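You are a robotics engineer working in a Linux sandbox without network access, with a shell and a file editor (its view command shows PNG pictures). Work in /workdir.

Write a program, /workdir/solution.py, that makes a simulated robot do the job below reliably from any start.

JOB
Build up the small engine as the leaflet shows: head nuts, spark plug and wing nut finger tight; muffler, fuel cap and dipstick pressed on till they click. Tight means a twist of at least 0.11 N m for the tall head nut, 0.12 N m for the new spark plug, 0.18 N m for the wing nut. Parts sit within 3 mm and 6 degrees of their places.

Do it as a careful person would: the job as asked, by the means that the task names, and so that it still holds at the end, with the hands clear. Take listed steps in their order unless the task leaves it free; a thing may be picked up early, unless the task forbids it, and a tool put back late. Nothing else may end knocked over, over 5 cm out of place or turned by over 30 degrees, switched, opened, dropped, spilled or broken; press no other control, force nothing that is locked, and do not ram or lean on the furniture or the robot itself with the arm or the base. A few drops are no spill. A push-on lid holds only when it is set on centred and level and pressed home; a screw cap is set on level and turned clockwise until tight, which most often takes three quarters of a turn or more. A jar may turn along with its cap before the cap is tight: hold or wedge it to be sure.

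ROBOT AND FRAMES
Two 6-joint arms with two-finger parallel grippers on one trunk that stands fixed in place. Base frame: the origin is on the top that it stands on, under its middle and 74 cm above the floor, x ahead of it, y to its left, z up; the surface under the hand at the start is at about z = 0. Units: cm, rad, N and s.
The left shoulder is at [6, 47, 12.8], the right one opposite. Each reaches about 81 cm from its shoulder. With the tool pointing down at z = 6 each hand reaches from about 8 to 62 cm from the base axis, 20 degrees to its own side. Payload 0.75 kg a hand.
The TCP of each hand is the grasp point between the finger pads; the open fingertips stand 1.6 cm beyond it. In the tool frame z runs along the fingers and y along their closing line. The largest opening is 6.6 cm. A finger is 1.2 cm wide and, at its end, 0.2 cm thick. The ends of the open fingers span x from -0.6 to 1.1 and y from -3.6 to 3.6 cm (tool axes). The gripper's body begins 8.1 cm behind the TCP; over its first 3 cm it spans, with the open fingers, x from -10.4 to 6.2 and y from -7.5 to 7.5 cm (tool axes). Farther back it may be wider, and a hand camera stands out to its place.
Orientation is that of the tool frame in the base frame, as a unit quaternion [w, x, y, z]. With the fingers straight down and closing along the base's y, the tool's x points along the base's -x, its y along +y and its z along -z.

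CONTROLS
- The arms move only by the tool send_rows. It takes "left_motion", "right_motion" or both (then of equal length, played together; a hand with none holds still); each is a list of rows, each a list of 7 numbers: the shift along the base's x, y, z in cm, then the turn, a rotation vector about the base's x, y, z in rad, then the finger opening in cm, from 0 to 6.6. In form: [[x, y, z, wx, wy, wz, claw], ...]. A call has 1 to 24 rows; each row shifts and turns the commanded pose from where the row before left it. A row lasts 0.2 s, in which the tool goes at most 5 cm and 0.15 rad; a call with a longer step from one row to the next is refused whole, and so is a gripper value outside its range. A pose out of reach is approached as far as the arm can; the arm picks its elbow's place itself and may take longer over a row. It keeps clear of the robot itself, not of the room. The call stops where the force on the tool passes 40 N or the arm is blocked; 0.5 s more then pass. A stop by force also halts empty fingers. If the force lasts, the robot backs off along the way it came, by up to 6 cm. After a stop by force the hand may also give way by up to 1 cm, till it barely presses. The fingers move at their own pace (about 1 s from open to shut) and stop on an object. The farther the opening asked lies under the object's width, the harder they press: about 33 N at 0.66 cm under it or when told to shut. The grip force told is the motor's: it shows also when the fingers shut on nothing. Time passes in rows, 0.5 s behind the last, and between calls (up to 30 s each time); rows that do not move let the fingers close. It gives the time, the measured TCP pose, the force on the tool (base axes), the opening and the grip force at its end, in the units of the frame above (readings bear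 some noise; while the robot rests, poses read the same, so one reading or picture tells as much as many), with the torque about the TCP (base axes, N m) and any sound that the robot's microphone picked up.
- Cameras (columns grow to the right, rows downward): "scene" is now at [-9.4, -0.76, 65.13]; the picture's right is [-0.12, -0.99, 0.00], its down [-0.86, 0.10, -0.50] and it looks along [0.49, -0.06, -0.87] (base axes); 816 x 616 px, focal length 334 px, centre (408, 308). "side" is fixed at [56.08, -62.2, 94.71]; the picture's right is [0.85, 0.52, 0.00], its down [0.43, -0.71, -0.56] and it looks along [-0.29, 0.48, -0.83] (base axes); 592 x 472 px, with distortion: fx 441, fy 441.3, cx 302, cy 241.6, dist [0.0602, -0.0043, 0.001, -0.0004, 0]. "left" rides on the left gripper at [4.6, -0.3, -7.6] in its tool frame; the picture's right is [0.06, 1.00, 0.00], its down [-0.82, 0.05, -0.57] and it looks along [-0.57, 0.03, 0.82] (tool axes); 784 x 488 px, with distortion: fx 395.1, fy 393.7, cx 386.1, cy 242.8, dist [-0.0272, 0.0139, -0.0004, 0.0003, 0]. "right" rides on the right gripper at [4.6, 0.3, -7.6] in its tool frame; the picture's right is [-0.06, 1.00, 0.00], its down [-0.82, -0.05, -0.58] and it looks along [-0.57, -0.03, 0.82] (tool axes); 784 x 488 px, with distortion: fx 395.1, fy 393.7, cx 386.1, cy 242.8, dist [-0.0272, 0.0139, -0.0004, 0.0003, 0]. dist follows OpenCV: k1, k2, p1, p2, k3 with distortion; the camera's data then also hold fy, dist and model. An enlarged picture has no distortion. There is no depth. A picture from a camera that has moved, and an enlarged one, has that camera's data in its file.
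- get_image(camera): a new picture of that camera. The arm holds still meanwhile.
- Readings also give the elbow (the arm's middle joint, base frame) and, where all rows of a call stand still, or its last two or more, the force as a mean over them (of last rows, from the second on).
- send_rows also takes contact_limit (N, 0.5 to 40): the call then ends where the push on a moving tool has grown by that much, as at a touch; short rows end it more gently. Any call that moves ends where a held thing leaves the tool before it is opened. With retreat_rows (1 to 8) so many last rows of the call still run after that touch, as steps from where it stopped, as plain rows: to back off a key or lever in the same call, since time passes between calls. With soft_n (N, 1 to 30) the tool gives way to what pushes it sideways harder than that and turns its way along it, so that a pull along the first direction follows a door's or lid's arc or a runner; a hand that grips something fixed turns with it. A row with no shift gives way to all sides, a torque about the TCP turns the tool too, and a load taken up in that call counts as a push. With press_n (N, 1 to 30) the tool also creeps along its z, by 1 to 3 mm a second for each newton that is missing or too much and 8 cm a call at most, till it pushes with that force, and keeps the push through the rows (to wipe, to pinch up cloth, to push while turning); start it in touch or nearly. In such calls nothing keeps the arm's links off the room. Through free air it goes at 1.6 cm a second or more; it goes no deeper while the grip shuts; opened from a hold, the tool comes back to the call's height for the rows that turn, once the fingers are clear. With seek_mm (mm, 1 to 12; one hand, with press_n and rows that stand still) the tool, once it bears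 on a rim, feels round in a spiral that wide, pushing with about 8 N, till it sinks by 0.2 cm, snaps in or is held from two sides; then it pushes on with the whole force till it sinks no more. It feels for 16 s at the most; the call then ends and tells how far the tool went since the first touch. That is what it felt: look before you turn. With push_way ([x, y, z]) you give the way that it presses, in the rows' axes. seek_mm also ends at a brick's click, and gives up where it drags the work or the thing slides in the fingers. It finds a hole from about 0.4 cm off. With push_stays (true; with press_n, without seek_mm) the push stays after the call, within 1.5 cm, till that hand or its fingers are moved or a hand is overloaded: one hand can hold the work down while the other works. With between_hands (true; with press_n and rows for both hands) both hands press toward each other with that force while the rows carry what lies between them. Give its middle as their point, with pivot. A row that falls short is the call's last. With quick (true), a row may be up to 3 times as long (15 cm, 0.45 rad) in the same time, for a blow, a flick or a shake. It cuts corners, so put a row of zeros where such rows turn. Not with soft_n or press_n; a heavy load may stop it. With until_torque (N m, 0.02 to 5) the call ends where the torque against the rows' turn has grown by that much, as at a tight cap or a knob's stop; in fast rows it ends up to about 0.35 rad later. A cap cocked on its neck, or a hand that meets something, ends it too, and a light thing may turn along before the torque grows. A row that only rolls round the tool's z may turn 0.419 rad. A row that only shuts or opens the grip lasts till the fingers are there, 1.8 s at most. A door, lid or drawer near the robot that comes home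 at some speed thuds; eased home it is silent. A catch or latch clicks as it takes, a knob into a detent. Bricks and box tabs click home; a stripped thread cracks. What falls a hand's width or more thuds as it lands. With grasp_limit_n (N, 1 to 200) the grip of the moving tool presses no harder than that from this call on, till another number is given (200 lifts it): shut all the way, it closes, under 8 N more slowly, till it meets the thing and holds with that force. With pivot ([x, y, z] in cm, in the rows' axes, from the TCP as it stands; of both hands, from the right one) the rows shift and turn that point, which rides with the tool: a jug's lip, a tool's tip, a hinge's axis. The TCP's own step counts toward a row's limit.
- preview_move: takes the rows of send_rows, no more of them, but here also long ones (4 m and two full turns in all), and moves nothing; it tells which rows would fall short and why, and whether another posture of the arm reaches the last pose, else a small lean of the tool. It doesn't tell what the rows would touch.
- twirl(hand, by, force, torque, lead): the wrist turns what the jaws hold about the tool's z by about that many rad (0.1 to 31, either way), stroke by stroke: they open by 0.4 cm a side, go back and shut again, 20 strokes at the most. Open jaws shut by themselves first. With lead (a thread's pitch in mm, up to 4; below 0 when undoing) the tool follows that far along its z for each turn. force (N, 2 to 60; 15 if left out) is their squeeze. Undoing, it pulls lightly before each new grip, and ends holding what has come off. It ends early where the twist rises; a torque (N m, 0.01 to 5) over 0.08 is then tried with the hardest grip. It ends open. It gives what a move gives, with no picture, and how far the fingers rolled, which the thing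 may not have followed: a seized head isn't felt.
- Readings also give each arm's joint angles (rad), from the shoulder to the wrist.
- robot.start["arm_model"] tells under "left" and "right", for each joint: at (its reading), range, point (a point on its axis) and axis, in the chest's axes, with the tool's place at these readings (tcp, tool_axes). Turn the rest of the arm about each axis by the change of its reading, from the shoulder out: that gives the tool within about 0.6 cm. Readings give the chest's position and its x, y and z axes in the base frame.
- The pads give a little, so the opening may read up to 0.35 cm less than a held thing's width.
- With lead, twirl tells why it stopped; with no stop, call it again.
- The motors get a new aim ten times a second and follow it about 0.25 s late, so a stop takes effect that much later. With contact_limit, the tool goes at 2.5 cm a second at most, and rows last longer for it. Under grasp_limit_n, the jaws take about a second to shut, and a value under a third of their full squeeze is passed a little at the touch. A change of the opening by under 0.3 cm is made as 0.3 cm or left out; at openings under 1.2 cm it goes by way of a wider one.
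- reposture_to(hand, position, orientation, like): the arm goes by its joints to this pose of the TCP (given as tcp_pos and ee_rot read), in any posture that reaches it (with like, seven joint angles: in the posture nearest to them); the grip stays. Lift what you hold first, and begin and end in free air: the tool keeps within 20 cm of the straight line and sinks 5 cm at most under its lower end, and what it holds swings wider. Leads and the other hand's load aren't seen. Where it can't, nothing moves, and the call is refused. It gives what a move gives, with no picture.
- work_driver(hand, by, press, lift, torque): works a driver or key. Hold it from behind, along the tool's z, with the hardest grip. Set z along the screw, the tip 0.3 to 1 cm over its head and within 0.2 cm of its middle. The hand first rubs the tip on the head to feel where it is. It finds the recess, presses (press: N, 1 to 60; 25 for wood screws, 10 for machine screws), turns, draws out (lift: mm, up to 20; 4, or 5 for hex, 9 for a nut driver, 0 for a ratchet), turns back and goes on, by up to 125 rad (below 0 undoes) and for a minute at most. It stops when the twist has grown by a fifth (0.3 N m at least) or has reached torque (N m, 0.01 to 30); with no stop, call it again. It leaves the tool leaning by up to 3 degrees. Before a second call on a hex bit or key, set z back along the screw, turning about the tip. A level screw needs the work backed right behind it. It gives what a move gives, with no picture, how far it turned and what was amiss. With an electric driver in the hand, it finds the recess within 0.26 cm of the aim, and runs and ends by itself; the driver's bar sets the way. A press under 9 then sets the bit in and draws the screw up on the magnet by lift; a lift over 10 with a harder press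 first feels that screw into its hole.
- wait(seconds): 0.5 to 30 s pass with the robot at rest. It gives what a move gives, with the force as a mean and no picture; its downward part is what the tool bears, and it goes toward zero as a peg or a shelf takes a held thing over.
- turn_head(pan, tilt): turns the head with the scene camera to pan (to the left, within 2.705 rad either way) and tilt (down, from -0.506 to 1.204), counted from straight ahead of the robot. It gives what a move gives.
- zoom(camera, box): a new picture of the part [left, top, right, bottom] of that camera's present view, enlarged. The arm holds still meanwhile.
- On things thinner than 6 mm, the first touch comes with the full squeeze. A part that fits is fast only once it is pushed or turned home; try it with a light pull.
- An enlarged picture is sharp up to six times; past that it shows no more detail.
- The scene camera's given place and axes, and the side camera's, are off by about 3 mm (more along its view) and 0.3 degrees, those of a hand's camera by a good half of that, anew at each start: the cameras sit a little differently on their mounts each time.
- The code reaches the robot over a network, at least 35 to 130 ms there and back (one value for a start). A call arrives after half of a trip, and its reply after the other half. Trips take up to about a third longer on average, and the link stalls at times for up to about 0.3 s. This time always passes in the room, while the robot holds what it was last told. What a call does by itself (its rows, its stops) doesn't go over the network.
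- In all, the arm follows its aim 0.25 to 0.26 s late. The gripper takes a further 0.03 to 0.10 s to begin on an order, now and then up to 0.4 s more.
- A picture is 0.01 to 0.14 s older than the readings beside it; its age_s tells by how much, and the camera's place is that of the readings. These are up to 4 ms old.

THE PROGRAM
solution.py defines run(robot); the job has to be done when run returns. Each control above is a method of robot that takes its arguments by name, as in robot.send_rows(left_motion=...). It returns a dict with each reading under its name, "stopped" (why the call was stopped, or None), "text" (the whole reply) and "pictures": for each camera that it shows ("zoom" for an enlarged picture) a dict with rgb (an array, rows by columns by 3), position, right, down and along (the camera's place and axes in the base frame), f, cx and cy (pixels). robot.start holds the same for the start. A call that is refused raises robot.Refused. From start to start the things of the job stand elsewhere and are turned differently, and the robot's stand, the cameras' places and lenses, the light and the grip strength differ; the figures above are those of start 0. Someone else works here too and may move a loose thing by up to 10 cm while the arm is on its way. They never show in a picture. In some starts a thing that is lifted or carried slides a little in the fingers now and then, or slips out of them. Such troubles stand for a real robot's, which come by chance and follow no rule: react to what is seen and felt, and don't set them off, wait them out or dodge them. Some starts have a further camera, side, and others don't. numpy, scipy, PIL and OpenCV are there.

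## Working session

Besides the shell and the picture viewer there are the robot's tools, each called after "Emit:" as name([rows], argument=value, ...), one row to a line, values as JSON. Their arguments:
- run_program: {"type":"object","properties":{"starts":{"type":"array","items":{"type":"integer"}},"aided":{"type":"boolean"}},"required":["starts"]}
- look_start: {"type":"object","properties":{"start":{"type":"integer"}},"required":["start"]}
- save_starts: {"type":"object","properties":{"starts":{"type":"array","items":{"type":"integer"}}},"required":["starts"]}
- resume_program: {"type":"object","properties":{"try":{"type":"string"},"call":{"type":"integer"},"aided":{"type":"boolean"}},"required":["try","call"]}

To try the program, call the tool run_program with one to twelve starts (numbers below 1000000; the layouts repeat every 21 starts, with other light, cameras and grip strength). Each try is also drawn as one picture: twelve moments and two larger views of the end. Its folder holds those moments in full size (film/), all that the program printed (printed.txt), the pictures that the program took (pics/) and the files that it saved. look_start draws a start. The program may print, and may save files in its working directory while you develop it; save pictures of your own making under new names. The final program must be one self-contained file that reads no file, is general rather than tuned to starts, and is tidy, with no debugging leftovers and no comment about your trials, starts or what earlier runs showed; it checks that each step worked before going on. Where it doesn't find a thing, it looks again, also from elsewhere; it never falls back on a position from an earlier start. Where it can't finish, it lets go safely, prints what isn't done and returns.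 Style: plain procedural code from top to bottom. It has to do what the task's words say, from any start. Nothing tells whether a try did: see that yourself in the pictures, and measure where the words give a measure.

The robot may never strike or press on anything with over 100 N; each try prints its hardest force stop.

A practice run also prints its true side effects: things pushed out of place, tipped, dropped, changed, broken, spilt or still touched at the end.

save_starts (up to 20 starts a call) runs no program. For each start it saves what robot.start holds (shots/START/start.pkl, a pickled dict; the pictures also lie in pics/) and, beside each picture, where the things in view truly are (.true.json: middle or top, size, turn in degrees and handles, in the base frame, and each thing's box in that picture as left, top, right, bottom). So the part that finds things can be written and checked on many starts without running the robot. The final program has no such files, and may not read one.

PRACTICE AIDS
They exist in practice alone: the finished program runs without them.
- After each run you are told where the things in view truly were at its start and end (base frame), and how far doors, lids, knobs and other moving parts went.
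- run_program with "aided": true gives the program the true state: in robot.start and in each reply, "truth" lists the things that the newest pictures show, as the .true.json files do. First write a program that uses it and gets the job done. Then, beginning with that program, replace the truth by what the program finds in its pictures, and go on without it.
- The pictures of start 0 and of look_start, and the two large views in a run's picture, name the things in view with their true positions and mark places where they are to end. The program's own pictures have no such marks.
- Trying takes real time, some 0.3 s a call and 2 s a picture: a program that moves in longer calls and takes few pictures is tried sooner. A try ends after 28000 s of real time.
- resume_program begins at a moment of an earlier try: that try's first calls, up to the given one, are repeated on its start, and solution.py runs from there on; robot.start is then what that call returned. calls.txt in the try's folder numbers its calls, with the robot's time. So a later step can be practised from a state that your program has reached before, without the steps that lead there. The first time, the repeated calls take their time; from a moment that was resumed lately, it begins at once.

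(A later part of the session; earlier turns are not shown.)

```bash
cd /workdir; cat src/f_things.py src/a_base.py; cat t_survey.py
```

```text
# ---------------------------------------------------------------- the engine (origin under its deck)

DECK = 16.0
STUDS = [(-3.0, 4.0), (3.6, -4.0), (3.0, 4.0), (-3.6, -4.0)]
SEATS = {'intake valve': (-1.6, -2.6, 1.34), 'exhaust valve': (1.6, -2.6, 1.14)}
NECK, OIL_TUBE, CARBURETTOR, SPIGOT = (1.2, 11.2), (-6.8, 7.0), (-3.0, -10.5), (6.6, -8.8)


def engine_solids():
    solids = [prism(oblong(-8.5, 8.5, -11.5, 13.5), 0, 0.5),
              prism(oblong(-5.0, 5.0, -6.5, 6.5, 1.0), 0.3, 9.1, edges=False),
              prism(oblong(-4.6, 4.6, -5.1, 5.1, 1.0), 8.5, DECK - 0.5, edges=False),
              prism(oblong(-4.7, 4.7, -5.2, 5.2, 1.0), DECK - 0.6, DECK),
              rod(2.34, DECK - 0.15, DECK + 1, (0, 1.3), hollow=True, edges=False),
              rod(2.32, DECK - 1, DECK, (0, 1.3))]
    solids += [prism(polygon(0.58, 6, (x, y)), 0.3, 1.06) for x in (-7.2, 7.2) for y in (-10.2, 12.2)]
    for x, y, radius in SEATS.values():
        solids += [lathe([(0, 9), (0.33, 9), (0.33, DECK - 1.2), (radius, DECK - 0.2), (radius, 17), (0, 17)],
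                         (x, y), hollow=True, edges=False), ring(radius, DECK, (x, y))]
    for stud in STUDS[:2]:
        solids += [rod(0.6, DECK - 0.7, 17, stud, hollow=True, edges=False), ring(0.6, DECK, stud)]
    solids += [lathe([(0, 15), (0.38, 15), (0.38, 19.1), (0.29, 19.23), (0, 19.23)], stud) for stud in STUDS]
    return solids + [
        prism(oblong(-4.9, 5.2, 7.4, 14.7, 1.0), 7.6, 14.4, edges=False),
        rod(1.54, 10, 15, NECK, hollow=True, edges=False),
        lathe([(1.54, 13.9), (1.84, 13.9), (1.84, 15.7), (1.54, 15.7)], NECK),
        lathe([(0.6, 4), (0.98, 4), (0.98, 13.5), (0.6, 13.5)], OIL_TUBE),
        lathe([(0, 8.6), (1.7, 8.6), (2.0, 10.45), (1.6, 10.75), (1.6, 14.8), (2.02, 14.8), (2.02, 15.0),
               (0.28, 15.0), (0.28, 20.1), (0.18, 20.2), (0, 20.2)], CARBURETTOR),
        pipe(1.2, (*CARBURETTOR, 12.6), (-3, -4, 12.6), edges=False),
        lathe([(0, 12.5), (1.34, 12.5), (1.34, 12.8), (0.86, 12.8), (0.86, 14.4), (0.76, 14.5), (0, 14.5)], SPIGOT),
        pipe(0.85, (*SPIGOT, 12.6), (*SPIGOT, 11.1), edges=False),
        pipe(0.85, (*SPIGOT, 11.1), (2.5, -4.5, 11.6), edges=False),
        pipe(5.4, (-7.05, 0, 6.4), (-4.85, 0, 6.4)),
        pipe(4.0, (-8.7, 0, 6.4), (-7, 0, 6.4), edges=False),
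        pipe(0.6, (-7.7, -2.6, 11.5), (-7.7, -5.4, 9.5), edges=False),
        pipe(0.4, (5.6, 8, 7.9), (5.6, -6, 8.1), edges=False), pipe(0.4, (5.6, -6, 8.1), (-2, -10, 9.1), edges=False),
        pipe(1.0, (4, 0, 6.4), (8.4, 0, 6.4), edges=False)]


# ---------------------------------------------------------------- the parts (origin at the foot, z up as fitted)

PLUG_HOLE = (0.0, -1.2)
HEAD_FOOT = DECK + 0.2
BOSS, PLUG_BOSS = 2.0, 3.0
STAND_TOP, RACK_TOP, RACK_HOLES = 1.2, 4.0, (-7.2, -2.4, 2.4, 7.2)


def valve_solids(radius):
    return [lathe([(0, 0), (0.2, 0), (0.29, 0.12), (0.29, 5.88), (radius, 6.8), (radius, 7), (0, 7)])]


def gasket_solids():
    holes = [(0.64, stud) for stud in STUDS] + [(2.35, (0, 1.3)), (2.0, (0, -1.4)), (1.27, (-1.6, -2.6)), (1.27, (1.6, -2.6))]
    return [prism(oblong(-4.7, 4.7, -5.2, 5.2, 1.0), 0, 0.2)] + \
        [solid for radius, at in holes for solid in (rod(radius, -1, 1, at, hollow=True, edges=False), ring(radius, 0.2, at))]


def head_solids():
    solids = [prism(oblong(-4.7, 4.7, -5.2, 5.2, 1.0), 0, 1.15)]
    for y in 0.9 * np.arange(-5.5, 6):
        spans = [(-1.55, 1.55)] if abs(y) > 3 else [(-4.55, -1.2), (1.2, 4.55)] if y < 0 else [(-4.55, 4.55)]
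        solids += [prism(oblong(*span, y - 0.14, y + 0.14), 0.8, 2.4 if abs(y) > 3 else 2.9) for span in spans]
    for at, inner, outer, top in [*zip(STUDS, (0.63, 0.63, 0.47, 0.47), [1.08] * 4, [BOSS] * 4), (PLUG_HOLE, 0.71, 1.35, PLUG_BOSS)]:
        solids += [rod(inner, -1, 4, at, hollow=True, edges=False), lathe([(inner, 0), (outer, 0), (outer, top), (inner, top)], at)]
    return solids


def wing_nut_solids():
    wing = np.array([(0.7, 0.24), (1.09, 0.24), (1.77, 1.24), (1.6, 2.0), (0.9, 1.9), (0.7, 0.85)])
    return [lathe([(0.32, 0), (0.74, 0), (0.74, 0.92), (0.32, 0.92)])] + \
        [prism(wing * [side, 1], -0.175, 0.175, pose(rotation=about_x(90 * DEG))) for side in (-1, 1)]


SOLIDS = {
    'engine': engine_solids(),
    'intake valve': valve_solids(1.2),
    'exhaust valve': valve_solids(1.0),
    'dowel sleeve': [lathe([(0.44, 0), (0.5, 0), (0.6, 0.4), (0.6, 1.0), (0.5, 1.4), (0.44, 1.4)])],
    'gasket': gasket_solids(),
    'head': head_solids(),
    'head nut': [rod(1.05, 0, 0.25), prism(polygon(0.866, 6), 0.1, 2.8), rod(0.43, -1, 4, hollow=True, edges=False),
                 ring(0.43, 2.8), ring(0.43, 0)],
    'spark plug': [lathe([(0, 0), (0.6, 0), (0.69, 0.12), (0.69, 1.4), (0, 1.4)]), prism(polygon(1.205, 6), 1.33, 2.66),
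                   lathe([(0, 2.5), (0.62, 2.5), (0.6, 6.02), (0.33, 6.3), (0.31, 7.0), (0.21, 7.2), (0, 7.2)])],
    'pan': [lathe([(0.32, 0), (2.9, 0), (2.9, 1.3), (2.75, 1.3), (2.75, 0.2), (0.32, 0.2)])],
    'element': [lathe([(1.4, 0), (2.55, 0), (2.55, 3.6), (1.4, 3.6)]), ring(2.53, 0.38), ring(2.53, 3.22)],
    'lid': [lathe([(2.7, 0), (2.9, 0), (2.9, 0.9), (2.76, 1.2), (0.34, 1.2), (0.34, 1.0), (2.7, 1.0)])],
    'wing nut': wing_nut_solids(),
    'strainer': [lathe([(0, 0), (1.2, 0), (1.33, 0.25), (1.33, 3.0), (1.7, 3.0), (1.7, 3.2), (1.12, 3.2), (1.12, 0.3), (0, 0.3)])],
    'fuel cap': [lathe([(1.9, 0), (2.35, 0), (2.35, 1.75), (0, 2.0), (0, 1.3), (1.9, 1.3)])],
    'dipstick': [lathe([(0, 0), (0.19, 0), (0.19, 6.3), (0.58, 6.8), (0.58, 7.7), (1.15, 7.7), (1.15, 9.67), (0.86, 10), (0, 10)])],
    'muffler': [lathe([(1.0, 0), (1.34, 0), (1.34, 1.9), (2.09, 2.7), (2.09, 4.4), (2.17, 4.6), (2.09, 4.8), (2.09, 6.8),
                       (1.59, 7.5), (0, 7.5), (0, 1.8), (1.0, 1.8)])],
    'rack': [prism(oblong(-2.8, 2.8, -10, 10), 0, RACK_TOP)] + [ring(0.35, RACK_TOP, (0, y)) for y in RACK_HOLES],
    'leaflet': [prism([(0, 0), (19, 0), (15, 26.4)], -21, 21, pose(rotation=about_x(90 * DEG)))],
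    'stand': [prism(oblong(-4.8, 4.8, y - 0.42, y + 0.42), 0, STAND_TOP) for y in (-1.8, 2.55)] + [prism(oblong(-0.8, 0.8, -1.8, 2.5), 0, 0.6)],
}


@lru_cache(None)
def shape_of(name):
    """The fine shape, for the pictures."""
    size = max(np.ptp(solid_box(solid), axis=0).max() for solid in SOLIDS[name])
    return build(SOLIDS[name], np.clip(size / 40, 0.1, 0.3), max(min(size / 100, 0.15), size / 170, 0.05), 0.3)


@lru_cache(None)
def bulk_of(name):
    """The coarse shape, for keeping clear."""
    return build(SOLIDS[name], 0.8, 0.2 if name in KINDS else 0.3, 5.0 if name == 'engine' else 3.0)


def kind(seats, entry, let_go, grips, rests, perches=(), folds=0, spread=0.8, squeeze=200, stop=0.0, thread=None, top=None):
    """What the job needs to know of a kind of part.

    seats: its places on the engine. entry: how high above the seat it first meets the engine.
    let_go: the heights at which it may be let go, the best first.
    rests: the tilts and spins at which it may be set down. perches: others at which it may be found.
    folds: its symmetry, 0 if round. spread: how far the fingers open to let go. squeeze: the hardest grip that it bears.
    stop: how high it stays until it is screwed down along its thread, or pressed home on its top.
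    """
    return SimpleNamespace(seats=[pose(seat) for seat in seats], entry=entry, let_go=let_go, grips=grips, rests=rests,
                           poses=[*rests, *perches], folds=folds, spread=spread, squeeze=squeeze, stop=stop, thread=thread, top=top)


def grip(at, width, depth, cost=0.0, closing=(0, 1, 0), sink=0.0):
    """A place on a part (or a height on its axis) that is held so far beyond the TCP.

    Dear grips only serve to shift the part. In a narrow gap, the fingers sink further once they are nearly shut.
    """
    return SimpleNamespace(at=np.array(at if np.ndim(at) else UP * at, float), width=width, depth=depth, cost=cost,
                           closing=closing, sink=sink)


def thread(pitch, twist, hold, shut=0.0, play=0.0):
    """A thread's pitch, the twist (N m) to which it is tightened, and the grip for turning.

    Fingers that push against wings only shut so far, and have some play before they meet them.
    """
    return SimpleNamespace(pitch=pitch, twist=twist, hold=hold, shut=shut, play=play)


DEAR, CROSSWISE = 1.0, (1, 0, 0)
UPRIGHT, LYING, UPSIDE_DOWN = (0, 0), (90, 0), (180, 0)


def valve_kind(name, lean, radius):
    grips = [grip(3.7, 0.58, 1.25), grip(4.8, 0.58, 1.25, 0.8), grip(1.8, 0.58, 1.25, DEAR), grip(6.85, 2 * radius, 1.2, DEAR)]
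    return kind([(*SEATS[name][:2], DECK - 7)], 6.0, [4.4, 4.9, 3.5], grips, [(lean, 0)], [UPSIDE_DOWN], spread=2 * radius, top=7.0)


KINDS = {  # in the leaflet's order
    'intake valve': valve_kind('intake valve', 82.3, 1.2),
    'exhaust valve': valve_kind('exhaust valve', 84.0, 1.0),
    'dowel sleeve': kind([(*stud, DECK - 0.7) for stud in STUDS[:2]], 3.93, [0.4, 0.9, 1.6],
                         [grip(0.85, 1.2, 1.25), grip(0.7, 1.4, 1.25, DEAR, UP)], [UPRIGHT, LYING]),
    'gasket': kind([(0, 0, DECK)], 3.23, [0.55, 0.9],
                   [grip((0, -4.25, 0.1), 1.9, 1.35)] + [grip((x, -0.2, 0.1), 3.0, 1.35, 0, CROSSWISE) for x in (-3.2, 3.2)],
                   [UPRIGHT], folds=1, spread=0.6, squeeze=15),
    'head': kind([(0, 0, HEAD_FOOT)], 3.03, [0.0], [grip((0, -0.08, 2.75), 4.94, 1.35, sink=0.45)], [UPRIGHT], folds=1, spread=0.1),
    'head nut': kind([(*stud, HEAD_FOOT + BOSS) for stud in STUDS], 1.03, [0.45],
                     [grip(1.9, 1.73, 1.15), grip(1.4, 2.8, 1.15, DEAR, UP)], [UPRIGHT, (97, 0)], [UPSIDE_DOWN],
                     folds=6, stop=0.75, thread=thread(0.125, 0.2, grip(1.9, 1.73, 0.85))),
    'spark plug': kind([(*PLUG_HOLE, HEAD_FOOT + PLUG_BOSS - 1.25)], 1.25, [0.3], [grip(2.1, 2.3, 1.05)], [LYING], [UPRIGHT],
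                       folds=6, stop=0.51, thread=thread(0.125, 0.22, grip(2.05, 2.42, 1.0))),
    'pan': kind([(*CARBURETTOR, 15.0)], 5.2, [0.0], [grip(0.8, 5.8, 1.1)], [UPRIGHT]),
    'element': kind([(*CARBURETTOR, 15.3)], 4.9, [0.0], [grip(3.2, 5.1, 1.0)], [UPRIGHT], [LYING], squeeze=15),
    'lid': kind([(*CARBURETTOR, 18.0)], 1.3, [0.0], [grip(0.65, 5.8, 1.2)], [UPRIGHT]),
    'wing nut': kind([(*CARBURETTOR, 19.2)], 1.0, [0.45],
                     [grip(1.25, 3.54, 1.15, 0, CROSSWISE), grip((0, 0.45, 0.46), 0.92, 1.25, DEAR, UP),
                      grip((1.27, 0, 1.55), 0.9, 1.15, DEAR + 0.5, CROSSWISE)], [UPRIGHT, (90, 20), (90, -20), (117, 0)], [LYING],
                     folds=2, stop=0.6, thread=thread(0.1, 0.28, grip(1.25, 3.6, 0.85), 1.65, 0.6)),
    'strainer': kind([(*NECK, 12.7)], 3.0, [0.5, 1.0], [grip(3.1, 3.4, 1.2)], [UPRIGHT, (97, 0)], [UPSIDE_DOWN], squeeze=15),
    'fuel cap': kind([(*NECK, 14.5)], 1.2, [0.4], [grip(1.1, 4.7, 1.0)], [UPRIGHT], stop=0.4, top=2.0),
    'dipstick': kind([(*OIL_TUBE, 5.8)], 7.7, [0.5], [grip(8.8, 2.3, 0.9)], [(83, 0)], stop=0.25, top=10.0),
    'muffler': kind([(*SPIGOT, 12.8)], 1.7, [0.5], [grip(3.7, 4.18, 0.8), grip(5.7, 4.18, 0.8, 0.1)],
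                    [UPRIGHT, LYING], [UPSIDE_DOWN], stop=0.25, top=7.5),
}

TINTS = {  # how much brighter and redder than the table (logarithms)
    'intake valve': (-0.4, 0.05), 'exhaust valve': (-1.0, 0.36), 'dowel sleeve': (-0.52, 0.27), 'gasket': (-1.0, 0.95),
    'head': (-0.47, 0), 'head nut': (-1.0, 0), 'spark plug': (-0.2, 0), 'pan': (-1.05, 0), 'element': (-0.7, 0.65),
    'lid': (-0.65, 0.82), 'wing nut': (-0.4, 0.1), 'strainer': (-0.37, 0), 'fuel cap': (-1.2, 0.03),
    'dipstick': (-0.4, 0.5), 'muffler': (-0.58, 0.07), 'rack': (-0.41, 0.4)}
RACK_FEET = {'spark plug': 2.75, 'dipstick': 0.3}
"""Builds up the small engine as its leaflet shows.

Every thing is described by a few simple solids. Their edges are fitted to the pictures, which tells
where the engine and the parts are, where the hands truly stand and how a part sits in the fingers.
The same solids serve to choose grasps and paths that touch nothing else. Units: cm, rad, N.
"""
from contextlib import suppress
from functools import lru_cache
from itertools import product
from types import SimpleNamespace

import cv2
import numpy as np
from scipy.ndimage import map_coordinates
from scipy.sparse.csgraph import dijkstra
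from scipy.spatial import ConvexHull
from scipy.spatial.transform import Rotation

DEG = np.pi / 180
UP = np.array([0.0, 0.0, 1.0])
norm = np.linalg.norm


# ---------------------------------------------------------------- poses

def turn(vector):
    return cv2.Rodrigues(np.asarray(vector, float))[0]


def turn_vector(rotation):
    return Rotation.from_matrix(rotation).as_rotvec()


def about_x(angle):
    return turn([angle, 0, 0])


def about_y(angle):
    return turn([0, angle, 0])


def about_z(angle):
    return turn([0, 0, angle])


def pose(place=(0, 0, 0), rotation=np.eye(3)):
    result = np.zeros(np.broadcast_shapes(np.shape(place)[:-1], np.shape(rotation)[:-2]) + (4, 4))
    result[..., :3, :3], result[..., :3, 3], result[..., 3, 3] = rotation, place, 1
    return result


def inverse(frame):
    back = frame[..., :3, :3].swapaxes(-1, -2)
    return pose(-(back @ frame[..., :3, 3:])[..., 0], back)


def place(frame, points):
    """Points given in a frame (or in each of many frames), in the frame's own surroundings."""
    turned_points = np.asarray(points, float) @ frame[..., :3, :3].swapaxes(-1, -2)
    return turned_points + (frame[..., None, :3, 3] if frame.ndim > 2 and np.ndim(points) > 1 else frame[..., :3, 3])


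def shifted(frame, shift):
    return pose(frame[..., :3, 3] + shift, frame[..., :3, :3])


def backed(tool, distance):
    return tool @ pose(-UP * distance)


def turned(frame, vector, pivot):
    rotation = turn(vector)
    return pose(pivot + rotation @ (frame[:3, 3] - pivot), rotation @ frame[:3, :3])


def difference(start, end):
    """The shift and the turn that lead from one pose to another."""
    return np.r_[end[:3, 3] - start[:3, 3], turn_vector(end[:3, :3] @ start[:3, :3].T)]


def unit(vectors):
    return vectors / np.maximum(norm(vectors, axis=-1, keepdims=True), 1e-9)


def wrapped(angle, period=2 * np.pi):
    return (angle + period / 2) % period - period / 2


def heading(vector):
    return np.arctan2(vector[1], vector[0])


def tilt(frame):
    return np.arccos(np.clip(frame[2, 2], -1, 1))


def along(direction, origin=(0, 0, 0)):
    """A frame whose z points along the direction."""
    direction = unit(np.asarray(direction, float))
    return pose(origin, about_z(heading(direction)) @ about_y(np.arccos(direction[2])))


from offline import *
import dev
dev.clears_base=lambda *a: True
for k in map(int,sys.argv[1:]):
    f=Fake(k); t=time.time(); find_leaflet(); view,un=find_with('scene'); t1=time.time()-t
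    T=[(NAMES[q['name']],np.array(q['centre'])) for q in f.truth.values()]
    offs=[]; extra=[]
    for p in world.parts:
        m=middle_of(p.name,p.frame); d=min([(norm(m-c),i) for i,(n,c) in enumerate(T) if n==p.name],default=(9,0))
        if d[0]<1.6: offs.append(m-T[d[1]][1])
        else: extra.append((p.name,m[:2].round()))
    (x0, y0), (x1, y1) = world.table
    spots = np.mgrid[x0:x1:1.5, y0:y1:1.5, :1].reshape(3, -1).T
    spots = spots[room_around(spots[:, None] + UP * 0.3, 0.0, things()) > 0.7]
    weights = np.where(well_shown(view, spots, 130), 0.02, 1.0)
    for spot in un: weights[norm(spots - spot, axis=1) < 2] = 4
    t=time.time(); h,j=best_lookout(spots,weights)
    print(k,f'{t1:.0f}s {f.n} pics',len(world.parts),'missing',missing(),'extra',*extra,'off',np.mean(offs,0),np.abs(offs-np.mean(offs,0)).max(0),'unexpl',[u[:2].round().tolist() for u in un],h,forward(h,j)[:3,3].round(),f'{time.time()-t:.0f}s')
```

```bash
cd /workdir; cat src/e_vision.py src/g_world.py; cat offline.py; cat harness.py; cat ed.py; cat mk.sh build.py
```

```text
# ---------------------------------------------------------------- fitting shapes to pictures

RAY_STEPS = np.cumsum(np.r_[np.linspace(0.07, 0.45, 40), np.linspace(0.5, 1.0, 40)])


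def make_view(picture, frame=None):
    """A picture with its camera; hulls and things list what may stand in the way."""
    if frame is None:
        axes = np.array([picture['right'], picture['down'], picture['along']]).T
        frame = pose(picture['position'], Rotation.from_matrix(axes).as_matrix())
    return SimpleNamespace(rgb=picture['rgb'], frame=frame, levels={}, hulls=[], things=[],
                           focal=np.array([picture['f'], picture.get('fy', picture['f'])]),
                           centre=np.array([picture['cx'], picture['cy']]) - 0.5,
                           dist=np.array(picture.get('dist', np.zeros(5)), float),
                           size=np.array(picture['rgb'].shape[1::-1]))


def project(view, points):
    local = place(inverse(view.frame), points)
    depth = np.maximum(local[..., 2], 1e-3)
    x, y = local[..., 0] / depth, local[..., 1] / depth
    k1, k2, p1, p2, _ = view.dist
    r2 = np.minimum(x * x + y * y, 4.0)
    bend = 1 + k1 * r2 + k2 * r2 * r2
    return np.stack([x * bend + 2 * p1 * x * y + p2 * (r2 + 2 * x * x),
                     y * bend + p1 * (r2 + 2 * y * y) + 2 * p2 * x * y], -1) * view.focal + view.centre


def in_picture(view, pixels):
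    return ((pixels > 4) & (pixels < view.size - 5)).all(-1)


def shows_in(view, corners):
    """Whether something with these corners may reach into the picture."""
    pixels = project(view, corners)
    return place(inverse(view.frame), corners)[:, 2].max() > 0 and (pixels.max(0) > 0).all() and (pixels.min(0) < view.size).all()


def pixels_per_cm(view, point):
    return view.focal[0] / max(place(inverse(view.frame), point)[2], 1.0)


def level_image(view, level):
    """The logarithm of the picture, halved in size so many times."""
    if level not in view.levels:
        view.levels[level] = cv2.pyrDown(level_image(view, level - 1)) if level else \
            cv2.GaussianBlur(np.log(view.rgb.astype(np.float32) + 16), (0, 0), 0.7)
    return view.levels[level]


def sample(image, pixels):
    flat = pixels.reshape(len(pixels), -1, 2).astype(np.float32)
    values = cv2.remap(image, flat, None, cv2.INTER_LINEAR, borderMode=cv2.BORDER_REPLICATE)
    return values.reshape(pixels.shape[:-1] + image.shape[2:])


def hidden_by_shape(shape, frame, points, eye, margin=0.0):
    points, eye = place(inverse(frame), points), place(inverse(frame), eye)
    ways = unit(eye - points)
    ahead = np.einsum('ij,ij->i', shape.middle - points, ways)
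    near = norm(points + ways * np.maximum(ahead, 0)[:, None] - shape.middle, axis=1) < shape.size + margin
    if not near.any():
        return near
    start = np.maximum(ahead[near] - shape.size, 0)[:, None]
    steps = np.minimum(start + RAY_STEPS[RAY_STEPS < 2 * shape.size], norm(eye - points[near], axis=1)[:, None])
    rays = points[near, None] + ways[near, None] * steps[..., None]
    near[near] = distance_to(shape, rays).min(1) < margin - 0.2 * shape.step
    return near


def hidden_by_hull(planes, points, eye):
    height, rate = points @ planes[:, :3].T + planes[:, 3], (eye - points) @ planes[:, :3].T
    cut = -height / np.where(np.abs(rate) < 1e-9, 1e-9, rate)
    return np.where(rate < 0, cut, 0).max(1).clip(0) < np.where(rate >= 0, cut, 1).min(1).clip(max=1)


def unhidden(view, points, margin=0.0):
    """Which of the points the view shows."""
    eye = view.frame[:3, 3]
    seen = in_picture(view, project(view, points))
    for planes in view.hulls:
        seen[seen] = ~hidden_by_hull(planes - [0, 0, 0, margin], points[seen], eye)
    for shape, frame in view.things:
        seen[seen] = ~hidden_by_shape(shape, frame, points[seen], eye, margin)
    return seen


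def own_edges(shape, frame, eye, most):
    """Edge samples, in the shape's frame, that the shape itself doesn't hide."""
    eye = place(inverse(frame), eye)
    grazed, real = contour(shape.flanks, eye)
    edges = np.vstack([shape.creases, grazed[real]])
    edges = edges[np.abs(distance_to(shape, edges[:, :3])) < 0.6 * shape.step]
    edges = edges[norm(np.cross(edges[:, 3:], unit(eye - edges[:, :3])), axis=1) > 0.25]
    edges = edges[np.linspace(0, len(edges) - 1, min(len(edges), most)).astype(int)]
    return edges[~hidden_by_shape(shape, np.eye(4), edges[:, :3], eye)]


def visible_edges(shape, frame, view, most=2500):
    edges = own_edges(shape, frame, view.frame[:3, 3], most)
    return edges[unhidden(view, place(frame, edges[:, :3]))]


def edge_pixels(view, frame, edges):
    """Where edge samples fall in the picture, and their normals there."""
    pixels = project(view, place(frame, edges[:, :3]))
    tangents = unit(project(view, place(frame, edges[:, :3] + 0.01 * edges[:, 3:])) - pixels)
    return pixels, tangents[:, ::-1] * [-1, 1]


def seek_edges(view, pixels, normals, reach):
    """The offset along each normal to the likeliest edge within reach, and how sure that edge is."""
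    level = int(np.clip(np.log2(reach / 4), 0, 3))
    pitch = max(reach / 6, 0.5)
    count = int(np.ceil(reach / pitch)) + 2
    offsets = np.arange(-count, count + 1) * pitch
    line = (pixels[:, None] + normals[:, None] * offsets[:, None]) / 2 ** level
    aside = 1.2 * (normals[:, ::-1] * [-1, 1])[:, None]
    image = level_image(view, level)
    before, middle, after = (sample(image, line + k * aside) for k in (-1, 0, 1))
    profile = before + middle + after
    slope = norm(profile[:, 2:] - profile[:, :-2], axis=-1) / (6 * pitch / 2 ** level)
    askew = norm(after - before, axis=-1)[:, 2:-2] / 2.4
    left, peak, right = slope[:, :-2], slope[:, 1:-1], slope[:, 2:]
    sure = (peak > left) * (peak >= right) * peak ** 2 / (peak ** 2 + 6 * askew ** 2 + 0.035 ** 2)
    merit = sure * peak ** 0.3 * np.exp(-(offsets[2:-2] / reach) ** 2)
    best = np.arange(len(pixels)), merit.argmax(1)
    fine = (left - right)[best] / np.minimum(2 * (left - 2 * peak + right)[best], -1e-9)
    return offsets[2:-2][best[1]] + pitch * fine.clip(-0.5, 0.5), sure[best]


def freedom(pivot, shifts, turns, axes=np.eye(3)):
    """How uncertain a pose is: the spreads along and about three axes through a pivot."""
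    twists = np.zeros((6, 6))
    twists[:3, :3], twists[3:, 3:] = axes * shifts, axes * turns
    return SimpleNamespace(pivot=np.array(pivot, float), twists=twists)


def moved(frame, free, amounts):
    twist = free.twists @ amounts
    return shifted(turned(frame, twist[3:], free.pivot), twist[:3])


def edge_rates(view, points, normals, free):
    """How many pixels each point moves along its normal for each of the freedoms."""
    base = project(view, points)
    gradient = np.stack([((project(view, points + 1e-3 * axis) - base) * normals).sum(1) * 1e3
                         for axis in np.eye(3)], 1)
    return np.c_[gradient, np.cross(points - free.pivot, gradient)] @ free.twists


def fit(shape, start, views, free, reaches, amounts=None, most=2500):
    """Fits a shape's pose to the edges in some views; each reach (cm) gives a finer round."""
    amounts = np.zeros(6) if amounts is None else np.array(amounts, float)
    information, score, count = np.eye(6), 0.0, 0
    for stage, reach in enumerate(reaches):
        frame = moved(start, free, amounts)
        if stage in (0, len(reaches) // 2):
            samples = [(view, visible_edges(shape, frame, view, most)) for view in views]
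        rows = []
        for view, edges in samples:
            if len(edges) >= 8:
                points = place(frame, edges[:, :3])
                scale = pixels_per_cm(view, np.median(points, 0))
                span = max(reach * scale, 1.6)
                pixels, normals = edge_pixels(view, frame, edges)
                offsets, sure = seek_edges(view, pixels, normals, span)
                noise = np.hypot(0.3, 0.008 * scale) * np.sqrt(1 + len(edges) / 60) + 0.1 * span
                rows.append(np.c_[edge_rates(view, points, normals, free), offsets, sure,
                                  np.tile([span, noise, np.hypot(0.8, 0.025 * scale)], (len(edges), 1))])
        if not rows:
            break
        rows = np.vstack(rows)
        rates, (offsets, sure, span, noise, tolerance) = rows[:, :6], rows[:, 6:].T
        change = np.zeros(6)
        for width in (0.7, 0.5, 0.35, 0.3):
            weights = sure / (1 + ((offsets - rates @ change) / (width * span)) ** 2) ** 2 / noise ** 2
            information = np.eye(6) + (rates.T * weights) @ rates
            change = np.linalg.solve(information, (rates.T * weights) @ offsets - amounts)
        amounts += change
        score = np.mean(sure * np.exp(-0.5 * ((offsets - rates @ change) / tolerance) ** 2))
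        count = len(rows)
    return SimpleNamespace(frame=moved(start, free, amounts), amounts=amounts, score=score, count=count,
                           free=free, information=information)


def direction_image(view, level):
    """The doubled angle of the edges in the picture, as complex numbers of length one at most."""
    if ('direction', level) not in view.levels:
        image = level_image(view, level)
        gradient = (cv2.Sobel(image, -1, 1, 0) + 1j * cv2.Sobel(image, -1, 0, 1)) / 8
        doubled = (gradient ** 2).sum(-1) / ((np.abs(gradient) ** 2).sum(-1) + 0.05 ** 2)
        view.levels['direction', level] = cv2.GaussianBlur(
            np.dstack([doubled.real, doubled.imag]), (0, 0), 0.8).view(np.complex64)[..., 0]
    return view.levels['direction', level]


def slide_scores(view, pixels, normals, level, reach):
    """How well edge samples match the picture for each shift up to reach (pixels of that level)."""
    image = direction_image(view, level)
    cells = np.round(pixels / 2 ** level).astype(int)
    low, high = cells.min(0) - reach, cells.max(0) + reach + 1
    patch = cv2.warpAffine(image[..., None].view(np.float32), np.c_[np.eye(2), -low], tuple(high - low),
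                           flags=cv2.INTER_NEAREST)
    stencil = np.zeros((*(high - low - 2 * reach)[::-1], 2), np.float32)
    doubled = (normals @ [1, 1j]) ** 2
    np.add.at(stencil, tuple((cells - low - reach).T[::-1]), np.c_[doubled.real, doubled.imag])
    return cv2.matchTemplate(patch, stencil, cv2.TM_CCORR) / len(pixels)


def best_shifts(scores, level, count):
    """The highest peaks of slide_scores, as (score, shift in pixels)."""
    rows, columns = np.nonzero(scores == cv2.dilate(scores, np.ones((3, 3))))
    order = np.argsort(-scores[rows, columns])[:count]
    return [(scores[rows[k], columns[k]], (np.array([columns[k], rows[k]]) - len(scores) // 2) * 2 ** level)
            for k in order]


def amounts_for_shift(view, point, free, shift):
    """The least unlikely change of pose that moves a point by a shift in the picture."""
    rates = edge_rates(view, np.array([point, point]), np.eye(2), free)
    return rates.T @ np.linalg.solve(rates @ rates.T + np.eye(2), shift)


def search(shape, starts, views, free, reach, tries=3, most=2500):
    """Fits a shape that may be up to reach (cm) off one of some starting poses."""
    grain, guesses = np.clip(shape.size / 30, 0.04, 0.16), []
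    for view in views:
        scale, peaks = pixels_per_cm(view, place(starts[0], shape.middle)), []
        level = int(np.clip(round(np.log2(grain * scale)), 0, 3))
        for start in starts:
            edges = visible_edges(shape, start, view, min(most, 1200))
            if len(edges) >= 8:
                scores = slide_scores(view, *edge_pixels(view, start, edges), level, int(reach * scale / 2 ** level) + 1)
                peaks += [(score, start, shift) for score, shift in best_shifts(scores, level, tries)]
        peaks = sorted(peaks, key=lambda peak: -peak[0])[:tries]
        guesses += [(start, amounts_for_shift(view, place(start, shape.middle), free, shift))
                    for score, start, shift in peaks if score >= 0.65 * peaks[0][0]]
    reaches = (grain * np.array([4, 3, 2, 1.4, 1, 0.7, 0.5])).clip(0.04)
    fits = [fit(shape, start, views, free, reaches, amounts, most) for start, amounts in [*guesses, (starts[0], None)]]
    fullest = max(result.count for result in fits) + 1
    return max(fits, key=lambda result: result.score * (result.count / fullest) ** 0.25 - 0.002 * result.amounts @ result.amounts)


# ---------------------------------------------------------------- what is known of the robot and the room

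class Trouble(Exception):
    """Something didn't go as planned."""


def ask(control, **arguments):
    reply = getattr(world.robot, control)(**arguments)
    if 'time_s' in reply:
        world.reading, world.clicked = reply, world.clicked or 'snap' in str(reply.get('heard'))
    return reply


def read_tool(hand):
    return pose(world.reading[hand + '_tcp_pos'], Rotation.from_quat(np.roll(world.reading[hand + '_ee_rot'], -1)).as_matrix())


def read_joints(hand, read):
    return backward(hand, shifted(read, stand_error(hand)))


def joints_now(hand):
    return read_joints(hand, read_tool(hand)) + joint_errors(hand)


def tool_now(hand):
    return forward(hand, joints_now(hand))


def width_now(hand):
    return world.reading[hand + '_gripper_width']


def engine_pose(errors):
    return pose(errors[:3], about_z(errors[3]))


def camera_pose(camera, read, errors):
    """Where a camera truly is when its pose reads so."""
    errors = errors[FIRST_ERROR[camera]:]
    if camera in HANDS:
        mount = world.arms[camera].mount
        tool = forward(camera, read_joints(camera, read @ inverse(mount)) + errors[:6])
        read, errors = shifted(tool, errors[6:9] - stand_error(camera)) @ mount, errors[9:]
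    return read @ pose(errors[:3], turn(errors[3:6]))


def sighting_misfit(sighting, errors):
    expected = inverse(camera_pose(sighting.camera, sighting.read, errors)) @ engine_pose(errors)
    change = inverse(sighting.seen) @ expected
    return sighting.weight @ np.r_[place(change, UP * DECK) - UP * DECK, turn_vector(change[:3, :3])]


def calibrate():
    """Finds the errors of the readings that best explain all sightings of the engine."""
    for _ in range(2):
        normal, pull = np.diag(ERROR_SPREADS ** -2), -world.errors / ERROR_SPREADS ** 2
        for sighting in world.sightings:
            first = FIRST_ERROR[sighting.camera]
            used = np.r_[:4, first:first + (15 if sighting.camera in HANDS else 6)]
            misfit = sighting_misfit(sighting, world.errors)
            if sighting.rates is None or len(world.sightings) < 12:
                sighting.rates = np.array([(sighting_misfit(sighting, world.errors + 1e-5 * step) - misfit) / 1e-5
                                           for step in np.eye(len(pull))[used]])
            trust = 1 / (1 + sighting.settled * (misfit @ misfit) / 30)
            normal[np.ix_(used, used)] += trust * sighting.rates @ sighting.rates.T
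            pull[used] -= trust * sighting.rates @ misfit
        world.errors = world.errors + np.linalg.solve(normal, pull)
< truncated lines 313-371 >
...ew], free, [0.3, 0.2, 0.15, 0.1, 0.07, 0.05])
    return result if result.score > 0.38 and result.count > 120 else None


def sight_engine(view, reach=0.25):
    """Learns from a view of the engine, and gives the engine's pose as that view shows it."""
    result = fit_engine(view, reach)
    if result is None:
        return None
    spread = np.kron(np.eye(2), result.frame[:3, :3].T) @ result.free.twists
    doubt = spread @ np.linalg.inv(result.information - 0.999 * np.eye(6)) @ spread.T + np.diag([0.02] * 3 + [0.1 * DEG] * 3) ** 2
    seen = inverse(view.frame) @ result.frame
    world.sightings.append(SimpleNamespace(camera=view.camera, read=view.read, seen=seen, rates=None, settled=reach <= 0.5,
                                           weight=np.linalg.cholesky(np.linalg.inv(doubt)).T))
    calibrate()
    view.frame = camera_pose(view.camera, view.read, world.errors)
    return view.frame @ seen
from dev import *
class Fake:
    """Replays the head camera of a survey run."""
    def __init__(s,k,run='024'):
        d=pickle.load(open(f'/workdir/runs/{run}_start{k}/survey.pkl','rb')); s.d=d; s.n=0; s.k=k
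        vars(world).update(pickle.load(open(glob.glob(f'/workdir/runs/{run}_start{k}/ck_*.pkl')[0],'rb'))); world.robot=s; world.furniture={}; world.ruled_out=[]
        t0=d['tiles'][0]; s.p={a:b for a,b in t0.items() if a not in('jpg','box')}
        ims=[cv2.imdecode(t['jpg'],1) for t in d['tiles']]; h,w=ims[0].shape[:2]; s.z=w/136
        s.mosaic=np.vstack([np.hstack(ims[r*6:r*6+6])[2*(r>0):][:612] for r in range(5)]); s.truth={i:t for i,t in enumerate(d['truth'])}
        s.whole=d['whole']
    def get_image(s,camera):
        v=s.whole; s.n+=1
        return {'pictures':{'scene':dict(s.p,rgb=v.rgb,f=v.focal[0],cx=v.centre[0]+.5,cy=v.centre[1]+.5)}}
    def zoom(s,camera,box):
        s.n+=1; l,t,r,b=box; k=min(816/(r-l),616/(b-t)); W,H=round((r-l)*k),round((b-t)*k); q=k/s.z; v=s.whole
        src=s.mosaic[int(t*s.z):int(b*s.z),int(l*s.z):int(r*s.z)]
        src=cv2.copyMakeBorder(src,0,int(b*s.z)-int(t*s.z)-src.shape[0],0,0,cv2.BORDER_REPLICATE)
        rgb=cv2.resize(src,(W,H),interpolation=cv2.INTER_AREA)
        return {'pictures':{'zoom':dict(s.p,rgb=rgb,f=v.focal[0]*k,cx=(v.centre[0]+.5-l)*k,cy=(v.centre[1]+.5-t)*k)}}
"""Development harness: logs calls, saves overlays and checkpoints. exec'd into dev's globals."""
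import os, traceback
class Logged:
    def __init__(s,robot,n=0):
        s.r=robot; s.start=robot.start; s.Refused=robot.Refused; s.n=n; s.truth={}; s.log=[]; s.eat(robot.start); s.verbose=False
    def eat(s,r):
        T=r.get('truth') or []
        if isinstance(T,dict): T=T.get('things',[])
        s.last_truth=T
        for t in T: s.truth[(t['name'],tuple(t['centre']))]=t
    def __getattr__(s,name):
        def call(**k):
            r=getattr(s.r,name)(**k); s.n+=1; s.eat(r)
            s.log.append((s.n,name,k,{a:b for a,b in r.items() if a not in('pictures','truth')}))
            odd=[f'{a}={str(b)[:110]}' for a,b in r.items() if (a=='stopped' and b) or 'out of reach' in a or 'sound' in a or 'hear' in a]
            if odd: say('   !',name,*odd)
            if s.verbose in k: h=[a[:-7] for a in k if 'motion' in a][0]; say('   .',{a:b for a,b in k.items() if 'motion' not in a},r[h+'_tcp_pos'],r[h+'_ft_force'],brief(r))
            return r
        return call
KNOWN=('stopped','text','pictures','truth','time_s','chest position','chest axes','head pan, tilt')
def brief(r):
    return ' '.join(f'{a}={b}' for a,b in r.items() if a not in KNOWN and not a.startswith(('left_','right_')) and 'joints allow' not in a)
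def say(*a):
    with open('log.txt','a') as f: print(f"[{getattr(world,'robot',None) and world.robot.n}|{world.reading['time_s']:.0f}s]" if hasattr(world,'reading') else '',*a,file=f)
def state(h):
    r=world.reading; return f"w={r[h+'_gripper_width']} g={r[h+'_grasp_force']} F={r[h+'_ft_force']} M={r[h+'_wrist_torque']}"
def checkpoint(tag):
    d={k:v for k,v in vars(world).items() if k!='robot'}
    for v in d['lenses'].values(): v.levels={}; v.things=[]
    pickle.dump(d,open(f'ck_{world.robot.n}.pkl','wb')); say('== checkpoint',tag)
def restore(robot,path):
    world.clicked=False; vars(world).update(pickle.load(open(path,'rb'))); world.robot=Logged(robot,int(path.split('ck_')[-1][:-4]))
def snap(tag,view,items,point,half,px=420):
    os.makedirs('ov',exist_ok=True); snap.k+=1
    cv2.imwrite(f'ov/{world.robot.n:04d}_{snap.k%100:02d}_{tag.replace(" ","_")}.jpg',draw(view,items,crop=(point,half,px),gain=1.25,label=f'{world.robot.n} {tag}'),[1,88])
snap.k=0
def keep(tag,**k):
    """Stores a view with its context for work offline."""
    os.makedirs('views',exist_ok=True)
    vs=[SimpleNamespace(**{**vars(v),'levels':{},'things':[],'rgb':cv2.imencode('.jpg',v.rgb,[1,97])[1]}) for v in k.pop('views')]
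    pickle.dump(dict(k,views=vs,things=things(),tag=tag),open(f'views/{world.robot.n:04d}_{tag.replace(" ","_")}.pkl','wb'))
def unkeep(f):
    d=pickle.load(open(f,'rb'))
    for v in d['views']: v.rgb=cv2.imdecode(v.rgb,1)
    return d
def wrap(name):
    def deco(f):
        inner=globals()[name]; globals()[name]=lambda *a,**k: f(inner,*a,**k)
    return deco
LAST=SimpleNamespace(result=None,all=[])
def instrument():
    @wrap('fit')
    def _(f,*a,**k): LAST.result=f(*a,**k); LAST.all=LAST.all[-200:]+[LAST.result]; return LAST.result
    @wrap('search')
    def _(f,*a,**k): LAST.result=f(*a,**k); return LAST.result
    @wrap('sight_engine')
    def _(f,view,reach=0.25):
        E=world.engine; F=view.frame; r=f(view,reach); R=LAST.result
        say(f'  engine {view.camera} score {R.score:.2f} n {R.count} off',place(inverse(E)@R.frame,UP*DECK)-UP*DECK,(difference(E,R.frame)[3:]/DEG).round(1),'' if r is None else f'left {place(inverse(world.engine)@r,UP*DECK)-UP*DECK}')
        if r is None or reach>.5: snap('engine',view,[(shape_of('engine'),view.frame@inverse(F)@R.frame)],place(world.engine,UP*DECK),12,520)
        return r
    @wrap('sight_part')
    def _(f,part,P,views,*a,**k):
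        LAST.all=[]; ok=f(part,P,views,*a,**k); R=([r for r in LAST.all if r.frame is part.frame] or [LAST.result])[0]; m=middle_of(part.name,R.frame)
        say(f'  part {part.name} {ok} score {R.score:.2f} n {R.count} off',m-middle_of(part.name,P),(difference(P,unspun(part.name,R.frame,P) if KINDS[part.name].folds!=2 else R.frame)[3:]/DEG).round(1))
        snap(f'see {part.name} {R.score:.2f}',views[0],[(shape_of(part.name),R.frame)],m,shape_of(part.name).size+.6); keep('see '+part.name,views=views,name=part.name,frame=R.frame,start=P); return ok
    @wrap('sight_seated')
    def _(f,part,*a,**k):
        P=part.frame; h=f(part,*a,**k); R=LAST.result; m=middle_of(part.name,R.frame)
        say(f'  seated {part.name} {h if h is None else round(h,2)} score {R.score:.2f} n {R.count} at',place(inverse(world.engine@part.seat),R.frame[:3,3]),'tilt',round(tilt(R.frame)/DEG,1))
        for v in LAST.views: snap(f'set {part.name} {R.score:.2f}',v,[(shape_of(part.name),R.frame)],m,shape_of(part.name).size+1.2)
        keep('set '+part.name,views=LAST.views,name=part.name,frame=R.frame,start=P,seat=LAST.seat); return h
    @wrap('views_round')
    def _(f,*a,**k): LAST.views,LAST.seat=f(*a,**k); return LAST.views,LAST.seat
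    @wrap('fit_engine')
    def _(f,view,reach):
        r=f(view,reach); R=LAST.result
        if view.camera=="scene" or "views_round"==sys._getframe(2).f_code.co_name:
            say(f'  engine side {view.camera} score {R.score:.2f} n {R.count} off',place(inverse(world.engine)@R.frame,UP*DECK)-UP*DECK,(difference(world.engine,R.frame)[3:]/DEG).round(1))
            if r is None: snap('engine',view,[(shape_of('engine'),R.frame)],place(world.engine,UP*DECK),12,520)
        return r
    @wrap('sight_held')
    def _(f,part,views,*a,**k):
        P=part.in_hand; LAST.all=[]; T=tool_now(part.hand)
        try: f(part,views,*a,**k)
        finally:
            R=min(LAST.all,key=lambda r:norm(r.frame-T@part.in_hand)); Q=inverse(T)@R.frame; m=middle_of(part.name,R.frame)
            say(f'  held {part.name} score {R.score:.2f} ({LAST.all[0].score:.2f}/{LAST.result.score:.2f}) n {R.count} off',middle_of(part.name,Q)-middle_of(part.name,P),(difference(P,unspun(part.name,Q,P))[3:]/DEG).round(1),f'w={width_now(part.hand)}')
            for v in views: snap(f'held {part.name} {R.score:.2f}',v,[(shape_of(part.name),R.frame)],m,shape_of(part.name).size+.8)
            keep('held '+part.name,views=views,name=part.name,frame=R.frame,tool=T,start=T@P)
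    @wrap('roll')
    def _(f,hand,angle,opening,*a,**k):
        q=joints_now(hand)[5]; ok=f(hand,angle,opening,*a,**k)
        if opening<2 and (angle>.4 or twist_now(hand)>.19): say(f'  roll {joints_now(hand)[5]-q:.2f}/{angle:.2f} twist {twist_now(hand):.2f} w={width_now(hand)}',place(inverse(world.engine),place(tool_now(hand),UP)),round(180-tilt(tool_now(hand))/DEG,1))
        return ok
    @wrap('plan_move')
    def _(f,part,*a,**k):
        b=f(part,*a,**k)
        if any(part is p for p in world.parts): say(f'  plan {part.name} at',part.frame[:3,3].round(1),f'{b.cost:.2f}',*((b.hand,'lean',round(np.arccos(-b.grasp.tool[2,2])/DEG),b.grasp.at,backward(b.hand,b.pick).round(1),backward(b.hand,b.put).round(1)) if b.cost<1e9 else ()))
        return b
    @wrap('settle')
    def _(f,hand,target,tolerance=0.05,point=(0,0,0)):
        n=world.robot.n; f(hand,target,tolerance,point); now=tool_now(hand)
        say(f'  settle {world.robot.n-n} calls',place(now,point)-place(target,point),round(norm(difference(target,now)[3:])/DEG,2))
    @wrap('height_over')
    def _(f,part,seat):
        r=f(part,seat); say('  over seat',place(inverse(seat),(tool_now(part.hand)@part.in_hand)[:3,3]),state(part.hand)); return r
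    @wrap('set_fingers')
    def _(f,hand,*a,**k): f(hand,*a,**k); say('  fingers',a,state(hand))
    @wrap('identify')
    def _(f,blob,view):
        n=len(things()); r=f(blob,view); c,rad=circle_round(blob)
        if view.camera!='scene' and (r or len(blob)>30):
            new=things()[-1] if r else None
            say('  blob',view.camera,c[:2].round(),len(blob),new and new[0]); snap('blob',view,[(shape_of(new[0]),new[1])] if r else [],c,rad+2,240)
        return r
    @wrap('find_with')
    def _(f,camera):
        r=f(camera); say(' found with',camera,'missing',missing())
        if camera!='scene': keep('survey',views=[r[0]])
        return r
    @wrap('survey')
    def _(f):
        f(); say('survey:',*[f'{p.name}{middle_of(p.name,p.frame)[:2].round().astype(int)}' for p in world.parts if not p.seated]); checkpoint('survey')
    @wrap('fit_on')
    def _(f,name,seat):
        say('STEP',name)
        try: f(name,seat)
        except Exception as e: say('TROUBLE',e,[f'{q.name}:{q.lineno}' for q in traceback.extract_tb(e.__traceback__) if q.name!='_'][1:]); raise
        p=[p for p in world.parts if p.seat is seat and p.seated][0]; truth_of(p); world.count=getattr(world,'count',0)+1; checkpoint('done '+name)
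    @wrap('clear_hands')
    def _(f):
        try: f()
        except Exception as e: say('TROUBLE clear',e,[f'{q.name}:{q.lineno}' for q in traceback.extract_tb(e.__traceback__) if q.name!='_'][1:]); raise
    @wrap('press_home')
    def _(f,part):
        world.robot.verbose='press_n'
        try: return f(part)
        finally: world.robot.verbose=False
def steps_from(n,until=19):
    steps=[(name,seat) for name,kind in KINDS.items() for seat in kind.seats]
    for p in world.parts:
        if p.seat is not None: p.seat=[q for m,q in steps if m==p.name and np.allclose(q[:2,3],p.seat[:2,3])][0]
    for k in range(n,until):
        world.count=k
        if not persist(fit_on,*steps[k]): print('gave up at',steps[k][0]); break
    persist(clear_hands)
def start_number(): return int(os.getcwd().split('start')[-1].split('_')[0])
def guarded(f):
    t=time.time()
    try: f()
    except Exception as e: say(traceback.format_exc()); print(repr(e))
    say('real',round(time.time()-t),'cpu',round(time.process_time())); pickle.dump(world.robot.log,open('log.pkl','wb'))

def sheet(files,out='/workdir/v/a.png',cols=5,px=300):
    montage([cv2.resize(i,(px,px*i.shape[0]//i.shape[1]),interpolation=cv2.INTER_AREA) for i in map(cv2.imread,files)],cols,out)
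def check(part,hand):
    m=middle_of(part.name,part.frame)
    for cam in (hand,'scene'):
        v=look(cam) if cam==hand else look('scene',m,6); hide_behind([v],[part]); snap('set '+part.name,v,[(shape_of(part.name),part.frame)],m,shape_of(part.name).size+1.5)
        keep('set '+part.name,views=[v],name=part.name,frame=part.frame)
    truth_of(part,m)
def truth_of(part,m=None):
    m=middle_of(part.name,part.frame) if m is None else m
    say('  truth',[(np.round(t['centre']-m,2),t['centre'][2],t['yaw'],t['tilt']) for t in world.robot.last_truth if NAMES.get(t['name'])==part.name and norm(m-t['centre'])<6])
def pull(name,k=0):
    seat=KINDS[name].seats[k]; say('STEP pull',name)
    try:
        if name in missing(): survey()
        ps=[p for p in world.parts if p.name==name and not p.seated]
        if not ps: raise Trouble('none')
        part=min(ps,key=lambda p:norm((middle_of(name,p.frame)-world.engine[:3,3])[:2])); part.seat=seat
        height_on_seat(part,bring(part)); world.tried=[]; checkpoint('pulled')
    except Exception as e: say('TROUBLE',e,[f'{q.name}:{q.lineno}' for q in traceback.extract_tb(e.__traceback__) if q.name!='_'][1:]); raise
def some(todo):
    steps=[(name,seat) for name,kind in KINDS.items() for seat in kind.seats]
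    for t in todo[start_number()%21]:
        if not (persist(fit_on,*steps[t]) if isinstance(t,int) else persist(pull,*t)): print('gave up at',t); break
    persist(clear_hands)
def sub(f,a,b,n=1):
    f=f if '/' in f or '.' in f else f'/workdir/src/{f}.py'
    s=open(f).read(); assert s.count(a)>=1,(f,a); assert n==0 or s.count(a)==n,(f,a,s.count(a)); open(f,'w').write(s.replace(a,b))
def cut(f,a,b,new):
    """replaces from a up to (not including) b"""
    f=f if '/' in f or '.' in f else f'/workdir/src/{f}.py'
    s=open(f).read(); assert s.count(a)==1,(f,a,s.count(a)); i=s.index(a); j=len(s) if b is None else s.index(b,i+1); open(f,'w').write(s[:i]+new+s[j:])
#!/bin/bash
# mk.sh [until] | mk.sh RUN CALL from [until]
if [ $# -le 1 ]; then body="begin(Logged(robot)); persist(get_ready) and steps_from(0,${1:-19})"; else body="restore(robot,'/workdir/runs/$1/ck_$2.pkl'); steps_from($3,${4:-19})"; fi
cat > /workdir/solution.py <<F
import sys; sys.path.insert(0,'/workdir')
exec(open('/workdir/dev.py').read())
def job(robot): $body
def run(robot):
    instrument()
    guarded(lambda: job(robot))
F
"""Concatenates src into the self-contained program."""
import glob,re,sys
s=''.join(open(f).read().strip('\n')+'\n\n\n' for f in sorted(glob.glob('/workdir/src/*.py'))).rstrip()+'\n'
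s=re.sub(r'\n{4,}','\n\n\n',s)
open(sys.argv[1] if len(sys.argv)>1 else '/workdir/solution.py','w').write(s)
```

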